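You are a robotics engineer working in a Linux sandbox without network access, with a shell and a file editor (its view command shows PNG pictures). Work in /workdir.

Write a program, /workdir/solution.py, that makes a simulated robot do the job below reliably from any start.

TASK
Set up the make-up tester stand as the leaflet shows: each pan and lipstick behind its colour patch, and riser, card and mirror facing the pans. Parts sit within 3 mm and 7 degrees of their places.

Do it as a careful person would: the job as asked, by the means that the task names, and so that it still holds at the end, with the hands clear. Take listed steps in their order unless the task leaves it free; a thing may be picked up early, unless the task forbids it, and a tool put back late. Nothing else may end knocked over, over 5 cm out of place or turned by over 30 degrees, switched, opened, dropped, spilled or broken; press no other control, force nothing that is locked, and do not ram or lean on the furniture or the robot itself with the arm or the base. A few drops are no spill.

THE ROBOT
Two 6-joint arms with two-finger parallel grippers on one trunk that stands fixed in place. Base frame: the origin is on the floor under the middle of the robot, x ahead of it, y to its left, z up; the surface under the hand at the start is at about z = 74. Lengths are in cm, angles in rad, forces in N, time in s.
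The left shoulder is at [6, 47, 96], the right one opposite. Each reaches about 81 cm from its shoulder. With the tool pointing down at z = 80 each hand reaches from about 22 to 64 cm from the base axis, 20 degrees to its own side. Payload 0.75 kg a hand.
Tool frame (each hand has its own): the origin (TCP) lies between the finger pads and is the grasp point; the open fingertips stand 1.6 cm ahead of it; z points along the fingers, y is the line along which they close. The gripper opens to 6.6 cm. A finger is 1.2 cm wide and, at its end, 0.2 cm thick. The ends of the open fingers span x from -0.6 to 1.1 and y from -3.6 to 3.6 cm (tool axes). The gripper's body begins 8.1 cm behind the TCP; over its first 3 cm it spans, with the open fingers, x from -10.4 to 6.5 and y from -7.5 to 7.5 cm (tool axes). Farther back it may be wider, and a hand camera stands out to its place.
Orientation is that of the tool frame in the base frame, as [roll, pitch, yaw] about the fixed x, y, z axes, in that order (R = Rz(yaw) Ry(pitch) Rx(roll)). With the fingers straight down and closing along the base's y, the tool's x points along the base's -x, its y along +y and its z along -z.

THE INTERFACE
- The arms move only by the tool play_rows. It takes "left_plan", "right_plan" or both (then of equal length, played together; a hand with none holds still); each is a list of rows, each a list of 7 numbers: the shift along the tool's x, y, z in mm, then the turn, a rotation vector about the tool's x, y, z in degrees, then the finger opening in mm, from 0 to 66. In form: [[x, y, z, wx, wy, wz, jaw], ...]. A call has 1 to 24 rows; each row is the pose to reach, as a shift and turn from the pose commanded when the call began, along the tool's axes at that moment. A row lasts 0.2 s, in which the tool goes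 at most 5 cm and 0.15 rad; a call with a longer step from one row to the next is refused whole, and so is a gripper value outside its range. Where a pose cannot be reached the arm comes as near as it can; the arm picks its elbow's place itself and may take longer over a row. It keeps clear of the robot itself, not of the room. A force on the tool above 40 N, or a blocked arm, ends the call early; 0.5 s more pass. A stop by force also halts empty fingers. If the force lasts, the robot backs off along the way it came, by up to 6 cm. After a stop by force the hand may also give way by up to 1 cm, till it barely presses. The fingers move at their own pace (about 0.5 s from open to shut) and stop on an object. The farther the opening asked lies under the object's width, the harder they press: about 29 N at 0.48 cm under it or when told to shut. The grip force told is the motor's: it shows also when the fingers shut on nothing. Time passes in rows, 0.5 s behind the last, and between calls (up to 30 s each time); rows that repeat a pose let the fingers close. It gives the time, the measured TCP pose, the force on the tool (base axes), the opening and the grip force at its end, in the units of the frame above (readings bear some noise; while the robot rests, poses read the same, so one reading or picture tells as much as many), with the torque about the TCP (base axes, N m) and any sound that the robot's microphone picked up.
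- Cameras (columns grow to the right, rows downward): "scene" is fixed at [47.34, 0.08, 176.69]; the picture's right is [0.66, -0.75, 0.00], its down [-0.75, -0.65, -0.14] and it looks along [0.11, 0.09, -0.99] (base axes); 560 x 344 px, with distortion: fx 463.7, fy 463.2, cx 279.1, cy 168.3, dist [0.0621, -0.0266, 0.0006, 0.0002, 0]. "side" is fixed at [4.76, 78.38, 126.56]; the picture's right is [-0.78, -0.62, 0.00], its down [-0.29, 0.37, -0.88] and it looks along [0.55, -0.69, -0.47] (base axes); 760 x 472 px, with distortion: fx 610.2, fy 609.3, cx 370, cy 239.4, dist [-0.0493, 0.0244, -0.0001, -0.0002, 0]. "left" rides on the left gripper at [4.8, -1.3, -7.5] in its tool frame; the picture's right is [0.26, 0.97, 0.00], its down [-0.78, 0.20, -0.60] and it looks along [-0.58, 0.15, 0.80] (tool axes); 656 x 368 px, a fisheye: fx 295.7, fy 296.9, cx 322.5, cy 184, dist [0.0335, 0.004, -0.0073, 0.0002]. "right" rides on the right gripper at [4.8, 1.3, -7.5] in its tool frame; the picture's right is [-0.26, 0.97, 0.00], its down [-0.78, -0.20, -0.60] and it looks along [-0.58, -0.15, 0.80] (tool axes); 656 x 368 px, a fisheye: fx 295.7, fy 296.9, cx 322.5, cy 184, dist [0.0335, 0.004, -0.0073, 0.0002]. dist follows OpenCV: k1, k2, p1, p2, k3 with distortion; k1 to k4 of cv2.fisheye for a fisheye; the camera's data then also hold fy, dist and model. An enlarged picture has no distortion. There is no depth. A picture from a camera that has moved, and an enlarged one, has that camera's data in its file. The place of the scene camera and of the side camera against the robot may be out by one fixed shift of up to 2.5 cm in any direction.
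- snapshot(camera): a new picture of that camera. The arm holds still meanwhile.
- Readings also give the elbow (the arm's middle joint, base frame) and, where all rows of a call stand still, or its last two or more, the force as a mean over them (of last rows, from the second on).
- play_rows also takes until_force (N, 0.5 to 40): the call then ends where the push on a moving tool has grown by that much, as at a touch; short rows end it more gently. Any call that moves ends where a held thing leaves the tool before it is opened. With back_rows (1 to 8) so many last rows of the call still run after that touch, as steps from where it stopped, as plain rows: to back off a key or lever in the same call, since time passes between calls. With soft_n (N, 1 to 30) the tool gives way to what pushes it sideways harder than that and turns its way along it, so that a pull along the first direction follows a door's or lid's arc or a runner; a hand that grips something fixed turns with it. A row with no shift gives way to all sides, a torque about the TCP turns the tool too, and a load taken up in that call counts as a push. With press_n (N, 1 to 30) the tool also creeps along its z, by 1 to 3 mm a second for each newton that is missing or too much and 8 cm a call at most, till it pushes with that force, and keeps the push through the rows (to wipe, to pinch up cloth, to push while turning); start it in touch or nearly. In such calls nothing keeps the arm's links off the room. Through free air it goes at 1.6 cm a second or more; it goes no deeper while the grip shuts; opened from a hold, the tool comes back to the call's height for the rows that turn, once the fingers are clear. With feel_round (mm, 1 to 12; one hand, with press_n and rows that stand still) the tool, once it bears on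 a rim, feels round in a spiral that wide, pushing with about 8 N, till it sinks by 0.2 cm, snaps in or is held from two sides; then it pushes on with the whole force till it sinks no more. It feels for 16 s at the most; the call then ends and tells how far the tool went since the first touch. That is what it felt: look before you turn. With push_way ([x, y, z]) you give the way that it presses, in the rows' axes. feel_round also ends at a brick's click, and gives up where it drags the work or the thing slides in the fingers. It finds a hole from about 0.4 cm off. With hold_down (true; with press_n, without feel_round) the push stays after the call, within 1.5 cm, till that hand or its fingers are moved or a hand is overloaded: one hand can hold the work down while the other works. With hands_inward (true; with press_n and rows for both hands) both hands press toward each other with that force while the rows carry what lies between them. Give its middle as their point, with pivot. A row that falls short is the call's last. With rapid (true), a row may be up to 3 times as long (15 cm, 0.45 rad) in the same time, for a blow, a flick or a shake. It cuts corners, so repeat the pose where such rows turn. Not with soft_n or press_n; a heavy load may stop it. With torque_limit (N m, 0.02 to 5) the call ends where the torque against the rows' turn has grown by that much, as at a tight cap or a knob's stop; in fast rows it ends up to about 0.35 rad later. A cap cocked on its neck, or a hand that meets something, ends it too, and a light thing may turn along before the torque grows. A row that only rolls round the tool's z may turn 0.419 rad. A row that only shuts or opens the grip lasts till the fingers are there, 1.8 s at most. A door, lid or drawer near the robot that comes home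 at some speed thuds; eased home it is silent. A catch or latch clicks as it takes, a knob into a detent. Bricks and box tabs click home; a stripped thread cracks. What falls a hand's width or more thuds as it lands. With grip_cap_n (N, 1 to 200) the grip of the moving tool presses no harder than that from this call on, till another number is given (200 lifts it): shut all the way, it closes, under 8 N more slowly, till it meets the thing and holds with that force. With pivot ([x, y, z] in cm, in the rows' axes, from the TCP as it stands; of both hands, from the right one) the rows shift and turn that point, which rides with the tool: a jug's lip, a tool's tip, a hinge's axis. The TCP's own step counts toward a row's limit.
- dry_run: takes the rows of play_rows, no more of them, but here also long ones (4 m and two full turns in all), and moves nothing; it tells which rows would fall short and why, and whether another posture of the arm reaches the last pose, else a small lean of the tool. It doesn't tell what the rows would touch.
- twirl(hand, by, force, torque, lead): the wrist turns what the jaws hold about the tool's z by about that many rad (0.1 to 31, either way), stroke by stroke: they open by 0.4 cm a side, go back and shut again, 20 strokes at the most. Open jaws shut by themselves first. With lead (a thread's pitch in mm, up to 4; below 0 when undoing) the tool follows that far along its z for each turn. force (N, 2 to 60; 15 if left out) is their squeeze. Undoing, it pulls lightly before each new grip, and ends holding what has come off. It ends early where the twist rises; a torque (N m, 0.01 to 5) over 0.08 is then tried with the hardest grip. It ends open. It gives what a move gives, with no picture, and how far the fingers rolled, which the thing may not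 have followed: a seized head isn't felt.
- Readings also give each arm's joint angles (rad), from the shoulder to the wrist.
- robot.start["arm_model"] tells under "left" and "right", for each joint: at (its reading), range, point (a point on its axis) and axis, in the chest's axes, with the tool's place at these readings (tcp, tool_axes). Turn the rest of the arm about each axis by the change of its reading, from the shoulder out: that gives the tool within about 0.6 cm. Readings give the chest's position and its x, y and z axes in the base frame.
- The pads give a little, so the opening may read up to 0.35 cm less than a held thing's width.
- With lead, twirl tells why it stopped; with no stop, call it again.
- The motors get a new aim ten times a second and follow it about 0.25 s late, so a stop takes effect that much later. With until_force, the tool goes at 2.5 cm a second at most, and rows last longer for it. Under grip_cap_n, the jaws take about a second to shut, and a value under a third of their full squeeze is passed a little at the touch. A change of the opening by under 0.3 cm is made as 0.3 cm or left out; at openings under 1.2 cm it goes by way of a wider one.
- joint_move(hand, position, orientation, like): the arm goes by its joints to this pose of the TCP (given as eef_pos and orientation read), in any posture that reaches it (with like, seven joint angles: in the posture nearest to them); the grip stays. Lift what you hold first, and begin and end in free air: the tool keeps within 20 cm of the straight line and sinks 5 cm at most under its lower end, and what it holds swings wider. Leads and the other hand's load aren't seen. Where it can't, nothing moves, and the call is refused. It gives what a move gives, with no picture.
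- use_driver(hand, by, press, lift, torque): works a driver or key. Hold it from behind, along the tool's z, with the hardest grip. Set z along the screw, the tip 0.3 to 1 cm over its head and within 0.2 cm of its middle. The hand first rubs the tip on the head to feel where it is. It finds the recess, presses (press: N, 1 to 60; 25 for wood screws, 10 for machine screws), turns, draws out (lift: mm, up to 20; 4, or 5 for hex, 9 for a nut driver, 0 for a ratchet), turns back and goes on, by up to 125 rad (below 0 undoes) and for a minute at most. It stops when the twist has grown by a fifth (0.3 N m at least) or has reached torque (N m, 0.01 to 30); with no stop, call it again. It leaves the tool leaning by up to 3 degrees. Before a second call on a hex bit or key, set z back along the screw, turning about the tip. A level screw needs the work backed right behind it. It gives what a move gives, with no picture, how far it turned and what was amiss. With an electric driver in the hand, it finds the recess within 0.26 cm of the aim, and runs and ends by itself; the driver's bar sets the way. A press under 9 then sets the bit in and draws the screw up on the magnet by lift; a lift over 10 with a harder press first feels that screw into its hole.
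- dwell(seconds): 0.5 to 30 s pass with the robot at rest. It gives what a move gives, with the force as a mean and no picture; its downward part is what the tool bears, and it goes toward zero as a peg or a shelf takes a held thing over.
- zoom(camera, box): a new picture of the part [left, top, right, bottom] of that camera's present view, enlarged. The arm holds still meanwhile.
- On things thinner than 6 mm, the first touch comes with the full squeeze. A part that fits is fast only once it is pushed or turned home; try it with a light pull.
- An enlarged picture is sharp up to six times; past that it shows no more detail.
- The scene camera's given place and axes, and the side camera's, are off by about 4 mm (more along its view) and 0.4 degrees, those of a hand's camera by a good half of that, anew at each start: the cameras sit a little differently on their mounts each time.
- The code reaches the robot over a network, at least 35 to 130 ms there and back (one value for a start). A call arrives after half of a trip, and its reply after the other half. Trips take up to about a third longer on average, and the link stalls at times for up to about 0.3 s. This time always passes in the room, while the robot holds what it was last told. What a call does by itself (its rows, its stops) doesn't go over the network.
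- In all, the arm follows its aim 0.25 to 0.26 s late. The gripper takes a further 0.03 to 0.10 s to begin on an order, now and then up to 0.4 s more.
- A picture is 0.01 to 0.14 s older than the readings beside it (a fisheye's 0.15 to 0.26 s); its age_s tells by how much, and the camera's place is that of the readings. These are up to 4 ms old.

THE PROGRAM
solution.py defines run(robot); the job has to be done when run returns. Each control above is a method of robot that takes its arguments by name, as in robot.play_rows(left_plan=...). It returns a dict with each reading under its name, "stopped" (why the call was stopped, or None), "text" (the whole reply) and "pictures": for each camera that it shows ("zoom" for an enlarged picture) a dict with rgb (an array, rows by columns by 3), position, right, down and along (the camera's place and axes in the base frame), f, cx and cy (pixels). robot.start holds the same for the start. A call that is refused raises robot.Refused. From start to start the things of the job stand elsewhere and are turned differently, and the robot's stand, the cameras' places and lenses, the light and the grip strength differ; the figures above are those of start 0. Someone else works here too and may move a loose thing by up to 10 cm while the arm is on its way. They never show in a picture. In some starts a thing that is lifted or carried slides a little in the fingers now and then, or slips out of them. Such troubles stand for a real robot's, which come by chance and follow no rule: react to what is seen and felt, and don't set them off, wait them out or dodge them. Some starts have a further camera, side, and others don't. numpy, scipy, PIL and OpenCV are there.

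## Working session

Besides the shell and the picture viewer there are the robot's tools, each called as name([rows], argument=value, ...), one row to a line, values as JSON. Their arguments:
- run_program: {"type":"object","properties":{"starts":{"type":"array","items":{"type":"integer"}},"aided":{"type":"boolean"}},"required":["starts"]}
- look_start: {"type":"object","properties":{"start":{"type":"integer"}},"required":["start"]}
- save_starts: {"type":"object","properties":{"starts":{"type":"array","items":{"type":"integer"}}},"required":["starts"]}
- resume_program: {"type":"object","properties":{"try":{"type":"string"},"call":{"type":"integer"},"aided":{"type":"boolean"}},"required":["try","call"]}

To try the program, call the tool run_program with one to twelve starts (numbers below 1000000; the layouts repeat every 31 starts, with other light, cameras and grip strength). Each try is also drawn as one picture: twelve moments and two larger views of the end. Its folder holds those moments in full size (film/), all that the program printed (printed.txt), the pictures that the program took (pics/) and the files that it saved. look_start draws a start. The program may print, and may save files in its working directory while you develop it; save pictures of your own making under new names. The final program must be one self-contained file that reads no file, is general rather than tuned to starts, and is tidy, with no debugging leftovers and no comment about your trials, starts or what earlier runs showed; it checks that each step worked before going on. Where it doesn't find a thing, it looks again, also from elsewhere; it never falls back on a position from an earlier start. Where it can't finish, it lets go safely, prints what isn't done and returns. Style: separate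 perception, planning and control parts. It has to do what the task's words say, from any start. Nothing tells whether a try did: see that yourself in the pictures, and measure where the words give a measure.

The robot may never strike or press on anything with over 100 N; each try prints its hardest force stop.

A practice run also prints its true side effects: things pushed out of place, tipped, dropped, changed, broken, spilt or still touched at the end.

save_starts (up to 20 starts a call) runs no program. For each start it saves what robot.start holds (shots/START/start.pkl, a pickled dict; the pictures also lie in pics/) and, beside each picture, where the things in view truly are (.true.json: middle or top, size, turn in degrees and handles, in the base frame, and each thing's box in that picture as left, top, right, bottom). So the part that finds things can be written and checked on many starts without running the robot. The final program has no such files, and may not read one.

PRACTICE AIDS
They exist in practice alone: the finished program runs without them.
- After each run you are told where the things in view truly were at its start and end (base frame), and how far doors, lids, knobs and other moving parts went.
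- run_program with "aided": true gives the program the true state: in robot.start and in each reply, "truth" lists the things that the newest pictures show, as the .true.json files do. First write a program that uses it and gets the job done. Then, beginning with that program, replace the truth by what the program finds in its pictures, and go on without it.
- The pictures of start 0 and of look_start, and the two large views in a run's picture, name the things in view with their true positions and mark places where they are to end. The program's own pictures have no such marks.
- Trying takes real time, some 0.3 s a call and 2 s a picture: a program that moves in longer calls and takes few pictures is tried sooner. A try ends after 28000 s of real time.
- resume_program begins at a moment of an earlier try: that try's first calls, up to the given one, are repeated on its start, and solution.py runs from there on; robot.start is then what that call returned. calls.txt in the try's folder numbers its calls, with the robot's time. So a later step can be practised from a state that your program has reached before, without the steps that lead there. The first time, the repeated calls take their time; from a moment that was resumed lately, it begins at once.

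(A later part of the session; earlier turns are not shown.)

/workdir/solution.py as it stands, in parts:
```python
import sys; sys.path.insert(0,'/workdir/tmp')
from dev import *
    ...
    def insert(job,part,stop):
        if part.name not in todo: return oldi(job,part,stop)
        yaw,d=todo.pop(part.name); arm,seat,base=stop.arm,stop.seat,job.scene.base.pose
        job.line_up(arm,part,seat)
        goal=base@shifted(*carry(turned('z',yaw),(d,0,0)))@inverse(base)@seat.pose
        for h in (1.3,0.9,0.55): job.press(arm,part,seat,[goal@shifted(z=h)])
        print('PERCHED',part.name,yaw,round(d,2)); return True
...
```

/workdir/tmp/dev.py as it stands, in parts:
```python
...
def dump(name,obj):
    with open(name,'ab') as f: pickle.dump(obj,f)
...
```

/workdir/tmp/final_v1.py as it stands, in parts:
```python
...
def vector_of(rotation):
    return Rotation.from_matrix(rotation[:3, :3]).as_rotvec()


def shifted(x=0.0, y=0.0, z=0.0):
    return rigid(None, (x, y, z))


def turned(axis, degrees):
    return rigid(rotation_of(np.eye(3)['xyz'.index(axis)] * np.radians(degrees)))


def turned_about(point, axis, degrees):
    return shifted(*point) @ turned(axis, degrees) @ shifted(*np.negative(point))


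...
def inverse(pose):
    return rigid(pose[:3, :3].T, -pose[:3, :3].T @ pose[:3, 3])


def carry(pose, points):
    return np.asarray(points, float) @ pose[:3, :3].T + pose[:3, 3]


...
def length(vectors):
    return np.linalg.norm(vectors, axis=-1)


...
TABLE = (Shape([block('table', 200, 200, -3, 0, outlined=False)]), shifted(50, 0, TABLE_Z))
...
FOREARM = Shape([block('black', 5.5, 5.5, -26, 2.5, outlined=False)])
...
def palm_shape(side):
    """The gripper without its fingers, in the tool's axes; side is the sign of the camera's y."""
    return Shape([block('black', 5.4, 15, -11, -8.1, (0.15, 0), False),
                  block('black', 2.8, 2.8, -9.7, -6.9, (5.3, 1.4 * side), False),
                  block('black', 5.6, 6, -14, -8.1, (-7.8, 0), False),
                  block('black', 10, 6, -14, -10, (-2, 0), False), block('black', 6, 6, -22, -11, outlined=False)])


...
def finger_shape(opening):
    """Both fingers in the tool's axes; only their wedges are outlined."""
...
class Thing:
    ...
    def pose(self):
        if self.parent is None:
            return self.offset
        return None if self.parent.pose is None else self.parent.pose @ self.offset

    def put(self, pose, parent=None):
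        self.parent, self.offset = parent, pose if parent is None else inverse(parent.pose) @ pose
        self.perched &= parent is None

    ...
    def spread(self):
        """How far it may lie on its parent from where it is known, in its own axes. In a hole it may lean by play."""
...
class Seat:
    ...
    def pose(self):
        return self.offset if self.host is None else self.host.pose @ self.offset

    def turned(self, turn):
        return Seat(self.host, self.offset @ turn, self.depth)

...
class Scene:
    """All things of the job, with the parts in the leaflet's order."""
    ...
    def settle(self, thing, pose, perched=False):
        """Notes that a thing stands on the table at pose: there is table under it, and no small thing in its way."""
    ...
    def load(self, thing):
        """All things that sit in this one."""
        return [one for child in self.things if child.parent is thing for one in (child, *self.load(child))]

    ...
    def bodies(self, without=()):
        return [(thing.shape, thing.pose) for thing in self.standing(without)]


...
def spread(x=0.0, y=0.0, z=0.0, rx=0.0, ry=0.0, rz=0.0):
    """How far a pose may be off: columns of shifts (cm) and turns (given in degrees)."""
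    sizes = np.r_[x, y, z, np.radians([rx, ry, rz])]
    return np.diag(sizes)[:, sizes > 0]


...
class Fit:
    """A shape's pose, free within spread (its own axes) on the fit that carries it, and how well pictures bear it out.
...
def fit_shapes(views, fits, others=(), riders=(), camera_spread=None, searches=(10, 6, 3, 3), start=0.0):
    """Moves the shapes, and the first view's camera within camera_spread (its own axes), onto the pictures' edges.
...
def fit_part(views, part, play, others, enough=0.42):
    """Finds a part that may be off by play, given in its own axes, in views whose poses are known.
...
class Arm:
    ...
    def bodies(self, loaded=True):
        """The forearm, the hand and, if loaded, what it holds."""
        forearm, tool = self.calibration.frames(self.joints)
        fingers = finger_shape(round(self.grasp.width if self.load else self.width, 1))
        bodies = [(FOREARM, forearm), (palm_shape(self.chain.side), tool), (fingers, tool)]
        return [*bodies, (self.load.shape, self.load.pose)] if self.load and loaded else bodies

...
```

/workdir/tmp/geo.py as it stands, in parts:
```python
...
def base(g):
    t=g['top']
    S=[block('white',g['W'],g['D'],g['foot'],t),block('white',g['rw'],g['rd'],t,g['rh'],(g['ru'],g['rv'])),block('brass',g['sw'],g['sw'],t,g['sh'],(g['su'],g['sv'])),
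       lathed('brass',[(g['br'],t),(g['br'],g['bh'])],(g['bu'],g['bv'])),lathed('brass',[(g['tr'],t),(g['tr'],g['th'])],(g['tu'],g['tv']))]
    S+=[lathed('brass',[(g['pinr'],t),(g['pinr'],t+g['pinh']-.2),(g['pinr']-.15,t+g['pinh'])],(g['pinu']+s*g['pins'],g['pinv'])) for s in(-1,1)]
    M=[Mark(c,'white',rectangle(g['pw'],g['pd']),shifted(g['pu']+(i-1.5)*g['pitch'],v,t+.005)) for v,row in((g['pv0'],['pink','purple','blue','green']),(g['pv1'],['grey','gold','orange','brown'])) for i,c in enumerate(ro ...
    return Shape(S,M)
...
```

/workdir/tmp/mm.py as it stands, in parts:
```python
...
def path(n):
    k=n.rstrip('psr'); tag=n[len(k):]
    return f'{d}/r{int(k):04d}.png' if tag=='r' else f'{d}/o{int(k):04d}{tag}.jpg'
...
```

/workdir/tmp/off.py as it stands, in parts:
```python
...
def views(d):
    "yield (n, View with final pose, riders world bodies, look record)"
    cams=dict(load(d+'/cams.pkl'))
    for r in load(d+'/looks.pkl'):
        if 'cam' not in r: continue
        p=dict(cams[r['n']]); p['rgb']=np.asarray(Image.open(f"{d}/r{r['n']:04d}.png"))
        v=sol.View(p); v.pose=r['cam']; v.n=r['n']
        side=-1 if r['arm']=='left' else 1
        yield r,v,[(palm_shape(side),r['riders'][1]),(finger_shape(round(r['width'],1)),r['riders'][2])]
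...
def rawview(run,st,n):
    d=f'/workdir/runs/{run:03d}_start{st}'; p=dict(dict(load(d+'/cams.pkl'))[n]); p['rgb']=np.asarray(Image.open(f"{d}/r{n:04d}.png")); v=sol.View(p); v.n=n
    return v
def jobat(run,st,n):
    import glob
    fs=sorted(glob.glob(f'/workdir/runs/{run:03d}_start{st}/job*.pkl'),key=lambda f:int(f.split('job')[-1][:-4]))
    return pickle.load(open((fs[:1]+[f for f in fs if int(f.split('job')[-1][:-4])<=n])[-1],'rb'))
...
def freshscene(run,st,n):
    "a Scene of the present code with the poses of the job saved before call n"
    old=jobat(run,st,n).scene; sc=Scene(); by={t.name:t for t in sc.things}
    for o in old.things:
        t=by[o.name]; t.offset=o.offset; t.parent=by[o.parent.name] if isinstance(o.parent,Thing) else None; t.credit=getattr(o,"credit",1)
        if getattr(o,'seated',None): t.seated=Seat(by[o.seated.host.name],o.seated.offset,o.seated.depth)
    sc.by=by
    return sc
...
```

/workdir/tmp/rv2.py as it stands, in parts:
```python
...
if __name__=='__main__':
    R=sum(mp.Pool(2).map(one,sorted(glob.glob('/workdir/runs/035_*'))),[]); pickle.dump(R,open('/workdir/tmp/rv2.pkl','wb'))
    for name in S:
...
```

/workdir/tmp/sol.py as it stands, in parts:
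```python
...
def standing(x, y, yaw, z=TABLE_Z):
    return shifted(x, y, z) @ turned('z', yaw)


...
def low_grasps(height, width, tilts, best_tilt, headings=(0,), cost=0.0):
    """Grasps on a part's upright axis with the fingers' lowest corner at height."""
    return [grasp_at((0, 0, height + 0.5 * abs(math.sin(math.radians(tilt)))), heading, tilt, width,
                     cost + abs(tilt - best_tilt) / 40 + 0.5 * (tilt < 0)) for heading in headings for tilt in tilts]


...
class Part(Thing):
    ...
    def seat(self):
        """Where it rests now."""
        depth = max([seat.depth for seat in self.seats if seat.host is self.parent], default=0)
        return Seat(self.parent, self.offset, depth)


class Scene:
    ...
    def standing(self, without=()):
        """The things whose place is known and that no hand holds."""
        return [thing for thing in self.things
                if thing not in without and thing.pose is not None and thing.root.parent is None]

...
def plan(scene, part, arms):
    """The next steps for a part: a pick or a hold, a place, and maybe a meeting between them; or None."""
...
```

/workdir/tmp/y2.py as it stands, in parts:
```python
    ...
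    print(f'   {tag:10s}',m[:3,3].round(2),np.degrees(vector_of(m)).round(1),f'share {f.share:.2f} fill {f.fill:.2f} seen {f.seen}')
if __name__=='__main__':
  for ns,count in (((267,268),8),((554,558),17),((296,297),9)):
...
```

```bash
cd /workdir && cp tmp/final_v1.py solution.py && cat > tmp/y4.py <<'EOF'
import sys; sys.path.insert(0,'/workdir/tmp')
from off import *
END={144:{'blue':270},145:{},146:{'orange':0,'purple':270},147:{'grey':180,'pink':90},148:{'grey':270,'brown':180,'pink':0,'orange':180,'green':90},166:{'blue':270,'pink':90,'green':0}}
EARLY={144:{'orange':90},145:{'green':180,'purple':0,'pink':180,'grey':270},146:{'gold':0,'grey':90}}
def cases():
    "yield (tag, kind, label, views, scene, part, others)"
    for st in END:
        d=f'/workdir/runs/045_start{st}'; R=load(d+'/checks.pkl'); V={}; looks={r['n']:r for r in load(d+'/looks.pkl') if 'cam' in r}
        setdowns={}
        for r in R:
            c=r['part'].split()[0]; kind='set' if r['others'] else 'insp'
            if kind=='set': setdowns[c]=setdowns.get(c,0)+1
            later=any(q['part']==r['part'] and q['others'] and q['ns'][0]>r['ns'][0] for q in R)
            label=EARLY.get(st,{}).get(c) if later else END[st].get(c)
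            vs=[]
            for n,cam in zip(r['ns'],r['cams']):
                if n not in V: V[n]=rawview(45,st,n)
                V[n].pose=cam; vs.append(V[n])
            sc=Scene(); sc.settle(sc.base,r['base'])
            for t in sc.things:
                if t.parent is not None: t.parent=t.offset=None
            for p in sc.pans:
                if p.name in r['placed'] and length(r['placed'][p.name][:3,3]-p.home.pose[:3,3])<1:
                    p.put(r['placed'][p.name],sc.base); p.seated=p.home.turned(min(p.turns,key=lambda T:length(vector_of(inverse(p.home.pose@T)@p.pose))))
            part=[p for p in sc.pans if p.name==r['part']][0]
            o=r['others']; others=[(FOREARM,o[0]),(palm_shape(-1),o[1]),(finger_shape(round(r['widths'][0],1)),o[2])] if o else []
            yield f'{st} {c:6s} {r["ns"][0]}',kind,label,vs,sc,part,others
def rel(part,pose):
    "miss in the base's axes, of the pan's middle"
    T=inverse(part.seated.pose)@part.home.pose; m=inverse(part.home.pose)@pose@T
    return carry(m,(0,0,.725))-(0,0,.725),np.degrees(vector_of(m))
if __name__=='__main__':
    for tag,kind,label,vs,sc,part,others in cases():
        if label is None: continue
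        others=[*sc.bodies([part]),*others]; part.doubt=0.1
        seated=Fit(part.shape,part.expected,part.spread); fit_shapes(vs,[seated],[TABLE,*others],searches=(6,4,3))
        part.put(seated.pose,part.parent); free=fit_part(vs,part,spread(0.15,0.15,0.2,3,3,3),others)
        s,a=rel(part,free.pose); out=f'{tag} {kind:4s} {label:3d} seat {seated.share:.2f}/{seated.seen} free {free.share:.2f}/{free.seen} {s.round(2)} {a[:2].round(0)} |'
        for yaw in (0,90,180,270):
            T=turned('z',yaw); pose=part.home.pose@T@shifted(0.25)@turned_about((-1.335,0,0),'y',-10.8)@inverse(T)
            f=Fit(part.shape,pose,spread(0.1,0.1,0.03,1,1,1.5)); fit_shapes(vs,[f],[TABLE,*others],searches=(6,4,3)); out+=f' {"*"*(yaw==label)}{f.share:.2f}/{f.seen}'
        print(out)
EOF
python3 tmp/y4.py
```

```text
144 blue   72 set  270 seat 0.32/183 free 0.57/185 [ 0.05 -0.3   0.17] [-5.  1.] | 0.29/161 0.25/215 0.35/191 *0.77/181
144 orange 175 set   90 seat 0.34/161 free 0.67/175 [0.03 0.26 0.3 ] [13.  1.] | 0.15/198 *0.53/171 0.26/220 0.18/179
144 blue   259 insp 270 seat 0.48/147 free 0.47/186 [ 0.04 -0.16 -0.03] [ 5. -0.] | 0.36/226 0.15/156 0.35/221 *0.95/162
145 green  40 set  180 seat 0.55/192 free 0.74/229 [-0.19  0.04  0.32] [ 0. 10.] | 0.53/217 0.46/183 *0.74/201 0.60/216
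145 purple 116 set    0 seat 0.50/207 free 0.51/207 [0.08 0.04 0.04] [0. 1.] | *0.60/179 0.41/167 0.35/217 0.41/231
145 pink   144 set  180 seat 0.54/161 free 0.53/163 [0.03 0.06 0.13] [2. 1.] | 0.21/169 0.39/195 *0.84/190 0.46/212
145 grey   238 set  270 seat 0.29/185 free 0.72/191 [-0.   -0.47  0.34] [-14.   1.] | 0.27/160 0.24/187 0.39/169 *0.57/181
145 purple 275 insp   0 seat 0.51/209 free 0.78/187 [-0.02  0.12  0.15] [ -1. -11.] | *0.74/175 0.53/153 0.46/217 0.58/222
145 pink   275 insp 180 seat 0.63/161 free 0.80/154 [-0.25  0.2  -0.04] [3. 3.] | 0.49/199 0.46/130 *0.78/197 0.63/195
146 purple 104 set  270 seat 0.39/182 free 0.86/188 [ 0.   -0.19  0.3 ] [-12.   0.] | 0.33/169 0.27/215 0.35/220 *0.88/185
146 orange 195 set    0 seat 0.45/207 free 0.44/207 [0.14 0.01 0.05] [-0. -1.] | *0.52/175 0.25/217 0.28/220 0.32/209
146 gold   218 set    0 seat 0.49/206 free 0.47/207 [0.16 0.18 0.08] [-1. -2.] | *0.60/190 0.35/216 0.26/218 0.37/202
146 grey   242 set   90 seat 0.29/210 free 0.58/191 [0.04 0.08 0.27] [ 8. -1.] | 0.30/177 *0.72/173 0.32/242 0.33/215
146 orange 268 insp   0 seat 0.44/147 free 0.48/148 [ 0.01  0.13 -0.03] [ 3. -6.] | *0.53/158 0.33/169 0.18/197 0.23/196
146 gold   268 insp   0 seat 0.61/150 free 0.69/151 [0.19 0.05 0.15] [-0. -4.] | *0.59/152 0.56/158 0.37/197 0.56/194
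146 orange 294 insp   0 seat 0.39/148 free 0.46/148 [ 0.    0.13 -0.03] [ 3. -5.] | *0.44/181 0.28/170 0.18/197 0.24/196
146 gold   294 insp   0 seat 0.46/149 free 0.70/174 [0.22 0.02 0.26] [-1. -9.] | *0.58/153 0.56/157 0.35/197 0.56/194
146 orange 344 insp   0 seat 0.47/147 free 0.43/147 [ 0.    0.12 -0.07] [ 1. -4.] | *0.47/180 0.34/156 0.19/197 0.19/198
147 pink   118 set   90 seat 0.52/184 free 0.93/175 [-0.01  0.22  0.3 ] [12.  1.] | 0.43/200 *0.94/174 0.51/241 0.37/209
147 grey   209 set  180 seat 0.60/163 free 0.60/164 [0.05 0.04 0.15] [0. 3.] | 0.43/167 0.41/193 *0.90/176 0.52/213
147 pink   213 insp  90 seat 0.52/209 free 0.45/215 [0.13 0.02 0.13] [-5.  3.] | 0.46/245 *0.80/138 0.47/194 0.32/193
147 grey   213 insp 180 seat 0.55/127 free 0.48/150 [-0.08  0.1   0.1 ] [2. 3.] | 0.56/155 0.44/147 *0.74/147 0.56/194
148 green  74 set   90 seat 0.45/211 free 0.55/211 [-0.09  0.18  0.19] [ 8. -0.] | 0.45/221 *0.69/214 0.47/218 0.12/175
148 pink   148 set    0 seat 0.39/203 free 0.59/175 [-0.03  0.06  0.16] [  0. -11.] | *0.70/158 0.36/190 0.31/217 0.45/200
148 brown  176 set  180 seat 0.48/168 free 0.81/207 [-0.23  0.06  0.3 ] [-1. 10.] | 0.31/171 0.34/184 *0.83/185 0.47/201
148 orange 209 set  180 seat 0.44/176 free 0.43/178 [-0.12  0.07 -0.03] [0. 0.] | 0.14/171 0.25/194 *0.68/198 0.18/216
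148 grey   253 set  270 seat 0.29/184 free 0.54/201 [ 0.02 -0.2   0.28] [-9.  1.] | 0.35/170 0.22/193 0.34/192 *0.72/185
148 green  257 insp  90 seat 0.30/187 free 0.46/212 [-0.02  0.06  0.05] [ 2. -5.] | 0.38/183 *0.56/201 0.40/240 0.26/219
148 pink   257 insp   0 seat 0.84/190 free 0.73/189 [0.07 0.02 0.16] [  1. -12.] | *0.73/197 0.45/152 0.33/191 0.48/195
148 brown  257 insp 180 seat 0.44/209 free 0.48/214 [-0.18 -0.04  0.11] [-10.   2.] | 0.30/156 0.35/191 *0.54/226 0.38/222
148 orange 257 insp 180 seat 0.39/148 free 0.47/146 [-0.25  0.04 -0.15] [0. 1.] | 0.09/170 0.21/155 *0.36/201 0.25/158
148 grey   257 insp 270 seat 0.54/148 free 0.53/147 [-0.33 -0.11 -0.09] [-2. -1.] | 0.43/167 0.31/152 0.38/156 *0.89/158
166 green  41 set    0 seat 0.51/162 free 0.52/162 [0.07 0.21 0.01] [-2. -4.] | *0.65/199 0.34/182 0.34/197 0.47/194
166 blue   66 set  270 seat 0.40/188 free 0.43/167 [-0.05 -0.17  0.23] [-4.  2.] | 0.31/159 0.24/217 0.46/189 *0.59/182
166 pink   115 set   90 seat 0.24/179 free 0.74/214 [-0.04  0.32  0.26] [9. 0.] | 0.44/158 *0.43/190 0.51/220 0.10/192
166 green  222 insp   0 seat 0.58/165 free 0.70/168 [0.14 0.14 0.12] [ -2. -12.] | *0.74/199 0.49/175 0.38/194 0.49/218
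166 blue   222 insp 270 seat 0.57/126 free 0.52/160 [ 0.01 -0.21  0.06] [ 6. -0.] | 0.44/223 0.19/134 0.26/219 *0.91/164
166 pink   222 insp  90 seat 0.52/186 free 0.48/188 [0.07 0.17 0.1 ] [-4.  3.] | 0.53/238 *0.70/131 0.42/192 0.40/180
```

```bash
cd /workdir && cat > tmp/y5.py <<'EOF'
from y4 import *
import multiprocessing as mp
C=list(cases())
def hyp(vs,part,others,off,sp,se):
    out=[]
    for yaw in (0,90,180,270):
        T=turned('z',yaw); pose=part.home.pose@T@shifted(off)@turned_about((-1.335,0,0),'y',-10.8)
        f=Fit(part.shape,pose,sp); fit_shapes(vs,[f],[TABLE,*others],searches=se); out.append(f)
    return out
VAR={'a':(0.25,spread(0.1,0.1,0.03,1,1,1.5),(6,4,3)),'b':(0.3,spread(0.15,0.1,0.07,1,1,1.5),(9,6,4,3)),'c':(0.3,spread(0.15,0.1,0.07,1.5,1.5,1.5),(6,4,3,3))}
def one(i):
    tag,kind,label,vs,sc,part,others=C[i]
    others=[*sc.bodies([part]),*others]; part.doubt=0.1
    seated=Fit(part.shape,part.expected,part.spread); fit_shapes(vs,[seated],[TABLE,*others],searches=(6,4,3))
    lev=Fit(part.shape,part.home.pose,spread(0.1,0.1,0.07,0.7,0.7,1.5)); fit_shapes(vs,[lev],[TABLE,*others],searches=(6,4,3))
    return tag,kind,label,(seated.share,seated.seen),(lev.share,lev.seen),{k:[(f.share,f.seen,*np.concatenate(rel(part,f.pose))) for f in hyp(vs,part,others,*v)] for k,v in VAR.items()}
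if __name__=='__main__':
    with mp.Pool(2) as P: R=P.map(one,range(len(C)))
    pickle.dump(R,open('/workdir/tmp/y5.pkl','wb'))
    for k in VAR:
      for ref in (3,4):
        for kind in ('set','insp'):
            pos=np.sort([max(h[0] for h in r[5][k])-r[ref][0] for r in R if r[1]==kind and r[2] is not None]); neg=np.sort([max(h[0] for h in r[5][k])-r[ref][0] for r in R if r[1]==kind and r[2] is None])
            print(k,ref,kind,'pos',pos.round(2).tolist(),'neg',len(neg),neg[-7:].round(2).tolist())
EOF
time python3 tmp/y5.py
```

```text
a 3 set pos [0.07, 0.1, 0.11, 0.14, 0.18, 0.19, 0.2, 0.24, 0.24, 0.27, 0.28, 0.3, 0.3, 0.31, 0.35, 0.42, 0.44, 0.44, 0.44, 0.48] neg 35 [-0.14, -0.13, -0.13, -0.1, -0.1, -0.1, -0.07]
a 3 insp pos [-0.11, -0.03, -0.03, 0.0, 0.05, 0.09, 0.1, 0.12, 0.15, 0.16, 0.19, 0.19, 0.23, 0.26, 0.27, 0.34, 0.35, 0.48] neg 51 [-0.05, -0.04, -0.03, -0.02, -0.01, 0.0, 0.02]
a 4 set pos [0.08, 0.11, 0.13, 0.17, 0.19, 0.21, 0.24, 0.24, 0.27, 0.31, 0.32, 0.32, 0.34, 0.41, 0.42, 0.43, 0.44, 0.45, 0.47, 0.5] neg 35 [-0.13, -0.13, -0.12, -0.11, -0.08, -0.07, 0.0]
a 4 insp pos [-0.02, -0.01, 0.01, 0.02, 0.03, 0.07, 0.09, 0.13, 0.16, 0.19, 0.21, 0.24, 0.27, 0.31, 0.34, 0.42, 0.44, 0.48] neg 51 [-0.01, 0.02, 0.03, 0.03, 0.05, 0.07, 0.07]
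b 3 set pos [0.05, 0.1, 0.11, 0.13, 0.15, 0.19, 0.23, 0.23, 0.26, 0.26, 0.27, 0.3, 0.34, 0.35, 0.42, 0.43, 0.45, 0.46, 0.47, 0.67] neg 35 [-0.14, -0.13, -0.12, -0.1, -0.09, -0.09, -0.06]
b 3 insp pos [-0.11, -0.02, -0.01, 0.06, 0.07, 0.09, 0.12, 0.15, 0.15, 0.16, 0.23, 0.24, 0.25, 0.3, 0.35, 0.36, 0.41, 0.47] neg 51 [-0.03, -0.02, -0.01, 0.03, 0.03, 0.04, 0.16]
b 4 set pos [0.07, 0.11, 0.12, 0.14, 0.17, 0.21, 0.23, 0.23, 0.26, 0.27, 0.29, 0.41, 0.43, 0.44, 0.44, 0.44, 0.45, 0.49, 0.5, 0.72] neg 35 [-0.13, -0.12, -0.12, -0.09, -0.07, -0.07, 0.01]
b 4 insp pos [0.0, 0.01, 0.02, 0.03, 0.06, 0.07, 0.08, 0.16, 0.19, 0.23, 0.24, 0.28, 0.3, 0.33, 0.35, 0.44, 0.48, 0.54] neg 51 [0.04, 0.04, 0.05, 0.05, 0.05, 0.08, 0.28]
c 3 set pos [0.05, 0.1, 0.12, 0.14, 0.17, 0.18, 0.21, 0.22, 0.22, 0.24, 0.27, 0.3, 0.34, 0.35, 0.41, 0.42, 0.45, 0.46, 0.52, 0.67] neg 35 [-0.13, -0.11, -0.1, -0.09, -0.08, -0.07, -0.06]
c 3 insp pos [-0.11, -0.02, -0.02, -0.02, 0.02, 0.05, 0.12, 0.15, 0.16, 0.17, 0.23, 0.24, 0.24, 0.31, 0.35, 0.36, 0.41, 0.46] neg 51 [-0.04, -0.04, -0.03, -0.01, 0.01, 0.02, 0.03]
c 4 set pos [0.06, 0.11, 0.14, 0.17, 0.18, 0.22, 0.22, 0.22, 0.23, 0.24, 0.27, 0.4, 0.42, 0.43, 0.43, 0.45, 0.48, 0.5, 0.5, 0.72] neg 35 [-0.13, -0.1, -0.08, -0.08, -0.07, -0.06, 0.01]
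c 4 insp pos [-0.01, -0.01, 0.01, 0.01, 0.02, 0.04, 0.11, 0.15, 0.19, 0.19, 0.25, 0.28, 0.3, 0.32, 0.34, 0.45, 0.46, 0.54] neg 51 [0.02, 0.03, 0.03, 0.04, 0.05, 0.06, 0.08]
real	1m33.191s
user	2m16.463s
sys	0m2.101s
```

```bash
cd /workdir && cat > tmp/y6.py <<'EOF'
from y4 import *
from y5 import hyp,VAR
import multiprocessing as mp,glob
def start(d):
    run=int(d.split('/')[-1][:3]); st=int(d.split('start')[-1]); L=load(d+'/looks.pkl'); looks={r['n']:r for r in L if 'cam' in r}; out=[]
    names=[p.name for p in Scene().pans]
    for k,name in enumerate(names):
        recs=[r for r in L if r.get('part')==name and len(r['ns'])==2]
        recs=[r for r in recs if not any(looks[n]['load'] for n in r['ns']) and r['ns'][1]-r['ns'][0]==1]
        if not recs: continue
        r=recs[-1]; lk=looks[r['ns'][0]]; vs=[]
        for n in r['ns']: v=rawview(run,st,n); v.pose=looks[n]['cam']; vs.append(v)
        sc=Scene(); sc.settle(sc.base,pickle.load(open(sorted(glob.glob(d+'/job*.pkl'),key=lambda f:int(f.split('job')[-1][:-4]))[k],'rb')).scene.base.pose)
        for t in sc.things:
            if t.parent is not None: t.parent=t.offset=None
        for p in sc.pans[:k+1]: p.put(p.home.pose,sc.base); p.seated=p.home
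        part=sc.pans[k]; o=lk['riders']
        others=[*sc.bodies([part]),(FOREARM,o[0]),(palm_shape(-1 if lk['arm']=='left' else 1),o[1]),(finger_shape(round(lk['width'],1)),o[2])]
        part.seated=part.home.turned(min(part.turns,key=lambda T:length(vector_of(inverse(part.home.pose@T)@r['before'])))); part.put(part.seated.pose,sc.base)
        seated=Fit(part.shape,part.expected,part.spread); fit_shapes(vs,[seated],[TABLE,*others],searches=(6,4,3))
        H=hyp(vs,part,others,*VAR['a']); out.append((round(max(h.share for h in H)-seated.share,2),round(seated.share,2),seated.seen,run,st,name,r['ns']))
    return out
if __name__=='__main__':
    with mp.Pool(2) as P: R=sum(P.map(start,sorted(glob.glob('/workdir/runs/035_*')+glob.glob('/workdir/runs/039_*')+glob.glob('/workdir/runs/042_*'))),[])
    R.sort(reverse=True); print(len(R),np.percentile([r[0] for r in R],[50,90,99]))
    for r in R[:10]: print(r)
EOF
time python3 tmp/y6.py
```

```text
285 [-0.21 -0.11 -0.01]
(np.float64(0.0), np.float64(0.76), 190, 42, 145, 'brown pan', [144, 145])
(np.float64(-0.01), np.float64(0.62), 184, 39, 138, 'grey pan', [195, 196])
(np.float64(-0.01), np.float64(0.6), 209, 39, 143, 'grey pan', [211, 212])
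(np.float64(-0.01), np.float64(0.48), 166, 35, 129, 'brown pan', [145, 146])
(np.float64(-0.02), np.float64(0.61), 209, 39, 133, 'grey pan', [207, 208])
(np.float64(-0.03), np.float64(0.64), 184, 42, 151, 'grey pan', [246, 247])
(np.float64(-0.05), np.float64(0.7), 208, 39, 141, 'grey pan', [200, 201])
(np.float64(-0.06), np.float64(0.81), 193, 42, 144, 'brown pan', [147, 148])
(np.float64(-0.07), np.float64(0.78), 189, 39, 138, 'green pan', [47, 48])
(np.float64(-0.07), np.float64(0.65), 199, 35, 126, 'pink pan', [129, 130])
real	3m39.776s
user	5m52.061s
sys	0m4.053s
```

```bash
cd /workdir && cat > tmp/y7.py <<'EOF'
import sys; sys.path.insert(0,'/workdir/tmp')
from off import *
extra=float(sys.argv[1]) if len(sys.argv)>1 else 0
for st in (146,166):
    job=jobat(45,st,9999); sc=freshscene(45,st,9999); arms=job.arms
    for k,part in enumerate(sc.pans):
        for q in sc.pans[k:]:
            q.put(standing(40+5*sc.pans.index(q),50,0)); q.seated=None
        for q in sc.pans[:k]: q.put(q.home.pose,sc.base); q.seated=q.home
    res=[]
    for k,part in enumerate(sc.pans):
        for q in sc.pans[k:]: q.put(standing(30+5*sc.pans.index(q),50,0)); q.seated=None
        for q in sc.pans[:k]: q.put(q.home.pose,sc.base); q.seated=q.home
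        if extra: part.grasps=part.grasps+low_grasps(extra,2.67,range(-25,41,5),15,cost=4)
        row=[]
        for yaw in (0,90,180,270):
            T=turned('z',yaw); part.put(part.home.pose@T@shifted(0.25)@turned_about((-1.335,0,0),'y',-10.8),sc.base)
            t=time.time(); s=plan(sc,part,arms); row.append('none' if not s else f"{'home' if s[1].seat.host else 'table'}:{carry(s[0].grasp.pose,FINGERTIP)[2]:.1f}:{s[0].cost:.1f}:{time.time()-t:.0f}s")
        print(st,part.name,row,flush=True)
EOF
(timeout 280 python3 tmp/y7.py 0 > tmp/o0.txt &  timeout 280 python3 tmp/y7.py 0.95 > tmp/o1.txt; wait); cat tmp/o0.txt tmp/o1.txt
```

```text
146 green pan ['home:0.8:0.6:0s', 'home:0.7:0.5:0s', 'home:0.9:0.4:0s', 'home:0.9:0.3:0s']
146 green pan ['home:0.8:0.6:0s', 'home:0.7:0.5:0s', 'home:0.9:0.4:0s', 'home:0.9:0.3:0s']Traceback (most recent call last):
  File "/workdir/tmp/y7.py", line 18, in <module>
    t=time.time(); s=plan(sc,part,arms); row.append('none' if not s else f"{'home' if s[1].seat.host else 'table'}:{carry(s[0].grasp.pose,FINGERTIP)[2]:.1f}:{s[0].cost:.1f}:{time.time()-t:.0f}s")
                     ~~~~^^^^^^^^^^^^^^
  File "/workdir/tmp/sol.py", line 1852, in plan
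    other_cost, other = table_leg(scene, part, picks, places, obstacles)
                        ~~~~~~~~~^^^^^^^^^^^^^^^^^^^^^^^^^^^^^^^^^^^^^^^
  File "/workdir/tmp/sol.py", line 1709, in table_leg
    return next((leg for leg in legs if leg[1]), (BLOCKED, None))
  File "/workdir/tmp/sol.py", line 1709, in <genexpr>
    return next((leg for leg in legs if leg[1]), (BLOCKED, None))
                                ^^^^
  File "/workdir/tmp/sol.py", line 1707, in <genexpr>
    legs = (resting_leg(scene, part, rest, picks, places, obstacles)
            ~~~~~~~~~~~^^^^^^^^^^^^^^^^^^^^^^^^^^^^^^^^^^^^^^^^^^^^^
  File "/workdir/tmp/sol.py", line 1721, in resting_leg
    for count, spot in enumerate(itertools.islice(free_spots(scene, obstacles, remoteness), 80)):
                                                  ~~~~~~~~~~^^^^^^^^^^^^^^^^^^^^^^^^^^^^^^
  File "/workdir/tmp/sol.py", line 1699, in free_spots
    table = ConvexHull(np.vstack(list(scene.trodden.values()))).equations
                       ~~~~~~~~~^^^^^^^^^^^^^^^^^^^^^^^^^^^^^^
    return _nx.concatenate(arrs, 0, dtype=dtype, casting=casting)
           ~~~~~~~~~~~~~~~^^^^^^^^^^^^^^^^^^^^^^^^^^^^^^^^^^^^^^^
ValueError: need at least one array to concatenate
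Traceback (most recent call last):
  File "/workdir/tmp/y7.py", line 18, in <module>
    t=time.time(); s=plan(sc,part,arms); row.append('none' if not s else f"{'home' if s[1].seat.host else 'table'}:{carry(s[0].grasp.pose,FINGERTIP)[2]:.1f}:{s[0].cost:.1f}:{time.time()-t:.0f}s")
                     ~~~~^^^^^^^^^^^^^^
  File "/workdir/tmp/sol.py", line 1852, in plan
    other_cost, other = table_leg(scene, part, picks, places, obstacles)
                        ~~~~~~~~~^^^^^^^^^^^^^^^^^^^^^^^^^^^^^^^^^^^^^^^
  File "/workdir/tmp/sol.py", line 1709, in table_leg
    return next((leg for leg in legs if leg[1]), (BLOCKED, None))
  File "/workdir/tmp/sol.py", line 1709, in <genexpr>
    return next((leg for leg in legs if leg[1]), (BLOCKED, None))
                                ^^^^
  File "/workdir/tmp/sol.py", line 1707, in <genexpr>
    legs = (resting_leg(scene, part, rest, picks, places, obstacles)
            ~~~~~~~~~~~^^^^^^^^^^^^^^^^^^^^^^^^^^^^^^^^^^^^^^^^^^^^^
  File "/workdir/tmp/sol.py", line 1721, in resting_leg
    for count, spot in enumerate(itertools.islice(free_spots(scene, obstacles, remoteness), 80)):
                                                  ~~~~~~~~~~^^^^^^^^^^^^^^^^^^^^^^^^^^^^^^
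  File "/workdir/tmp/sol.py", line 1699, in free_spots
    table = ConvexHull(np.vstack(list(scene.trodden.values()))).equations
                       ~~~~~~~~~^^^^^^^^^^^^^^^^^^^^^^^^^^^^^^
ValueError: need at least one array to concatenate
```

```bash
cd /workdir && ls && ls src tmp | head -100 && diff -r src tmp/src_ctx14b | head -150
```

```text
__pycache__
build.py
pics
runs
shots
solution.py
src
start0
tmp
src:
p00_head.py
p10_geometry.py
p20_parts.py
p25_things.py
p30_vision.py
p35_survey.py
p38_look.py
p40_kinematics.py
p45_calibration.py
p50_planning.py
p60_control.py
p70_job.py

tmp:
D.pkl
__pycache__
arm0.py
astcmp.py
b1.py
b2.py
bench.py
bench_new.pkl
bench_old.pkl
bundle0.pkl
bundle1.pkl
c1.py
c2.py
cd.py
cf.py
col.pkl
col.py
col2.py
col3.py
cs.py
ctl.py
cw.py
cy.py
d1.py
d2.py
dbg.py
dev.py
e.py
e1.pkl
e1.py
e2.py
e3.pkl
e3.py
e4.pkl
e4.py
e5.py
e6.py
e7.py
ed.py
ends.py
ex.py
f1.py
feet.pkl
final_preview.py
final_v1.py
fp2.py
fr.py
fs.py
full.py
geo.py
ins.py
k1.py
kin.py
lay.py
lf.py
lk.py
m.png
m1.png
m2.png
mm.py
mont.py
o0.txt
o1.txt
off.py
ov.py
perch.json
perch.py
pl.py
pl2.py
pl_all.txt
po.py
pv.py
raw.py
rect.py
rect2.py
res.json
res.py
rs.py
rs2.py
rs3.py
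rv.pkl
rv.py
rv2.pkl
rv2.py
s1.py
diff -r src/p25_things.py tmp/src_ctx14b/p25_things.py
259c259
<         self.pans, self.parts = pans, [*pans, riser, card, *lipsticks, mirror, *brushes]
---
>         self.parts = [*pans, riser, card, *lipsticks, mirror, *brushes]
diff -r src/p38_look.py tmp/src_ctx14b/p38_look.py
159c159
<     astray = length(miss[:2, 3]) > 0.45 or miss[2, 3] > 0.35 or length(vector_of(miss)) > math.radians(7)
---
>     astray = length(miss[:2, 3]) > 0.45 or miss[2, 3] > 0.35 or length(vector_of(miss)) > math.radians(9)
162c162
<     elif astray and free.convincing and free.share * free.seen > 0.9 * seated.share * seated.seen:
---
>     elif astray and free.convincing and (free.share > seated.share + 0.15 or seated.share > 0.75):
diff -r src/p70_job.py tmp/src_ctx14b/p70_job.py
408,409c408,409
<     def complete(self, parts):
<         """Installs the parts in turn and inspects the stand; then again, while any of them is not in place."""
---
>     def assemble(self):
>         """Goes through the leaflet, and again for what is not in place after that."""
414c414
<                 for part in parts:
---
>                 for part in self.scene.parts:
418c418
<                 if all(part.done for part in parts):
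---
>                 if all(part.done for part in self.scene.parts):
420,424d419
< 
<     def assemble(self):
<         """Goes through the leaflet. The pans are seen to first, since the riser then hems them in."""
<         self.complete(self.scene.pans)
<         self.complete(self.scene.parts)
```

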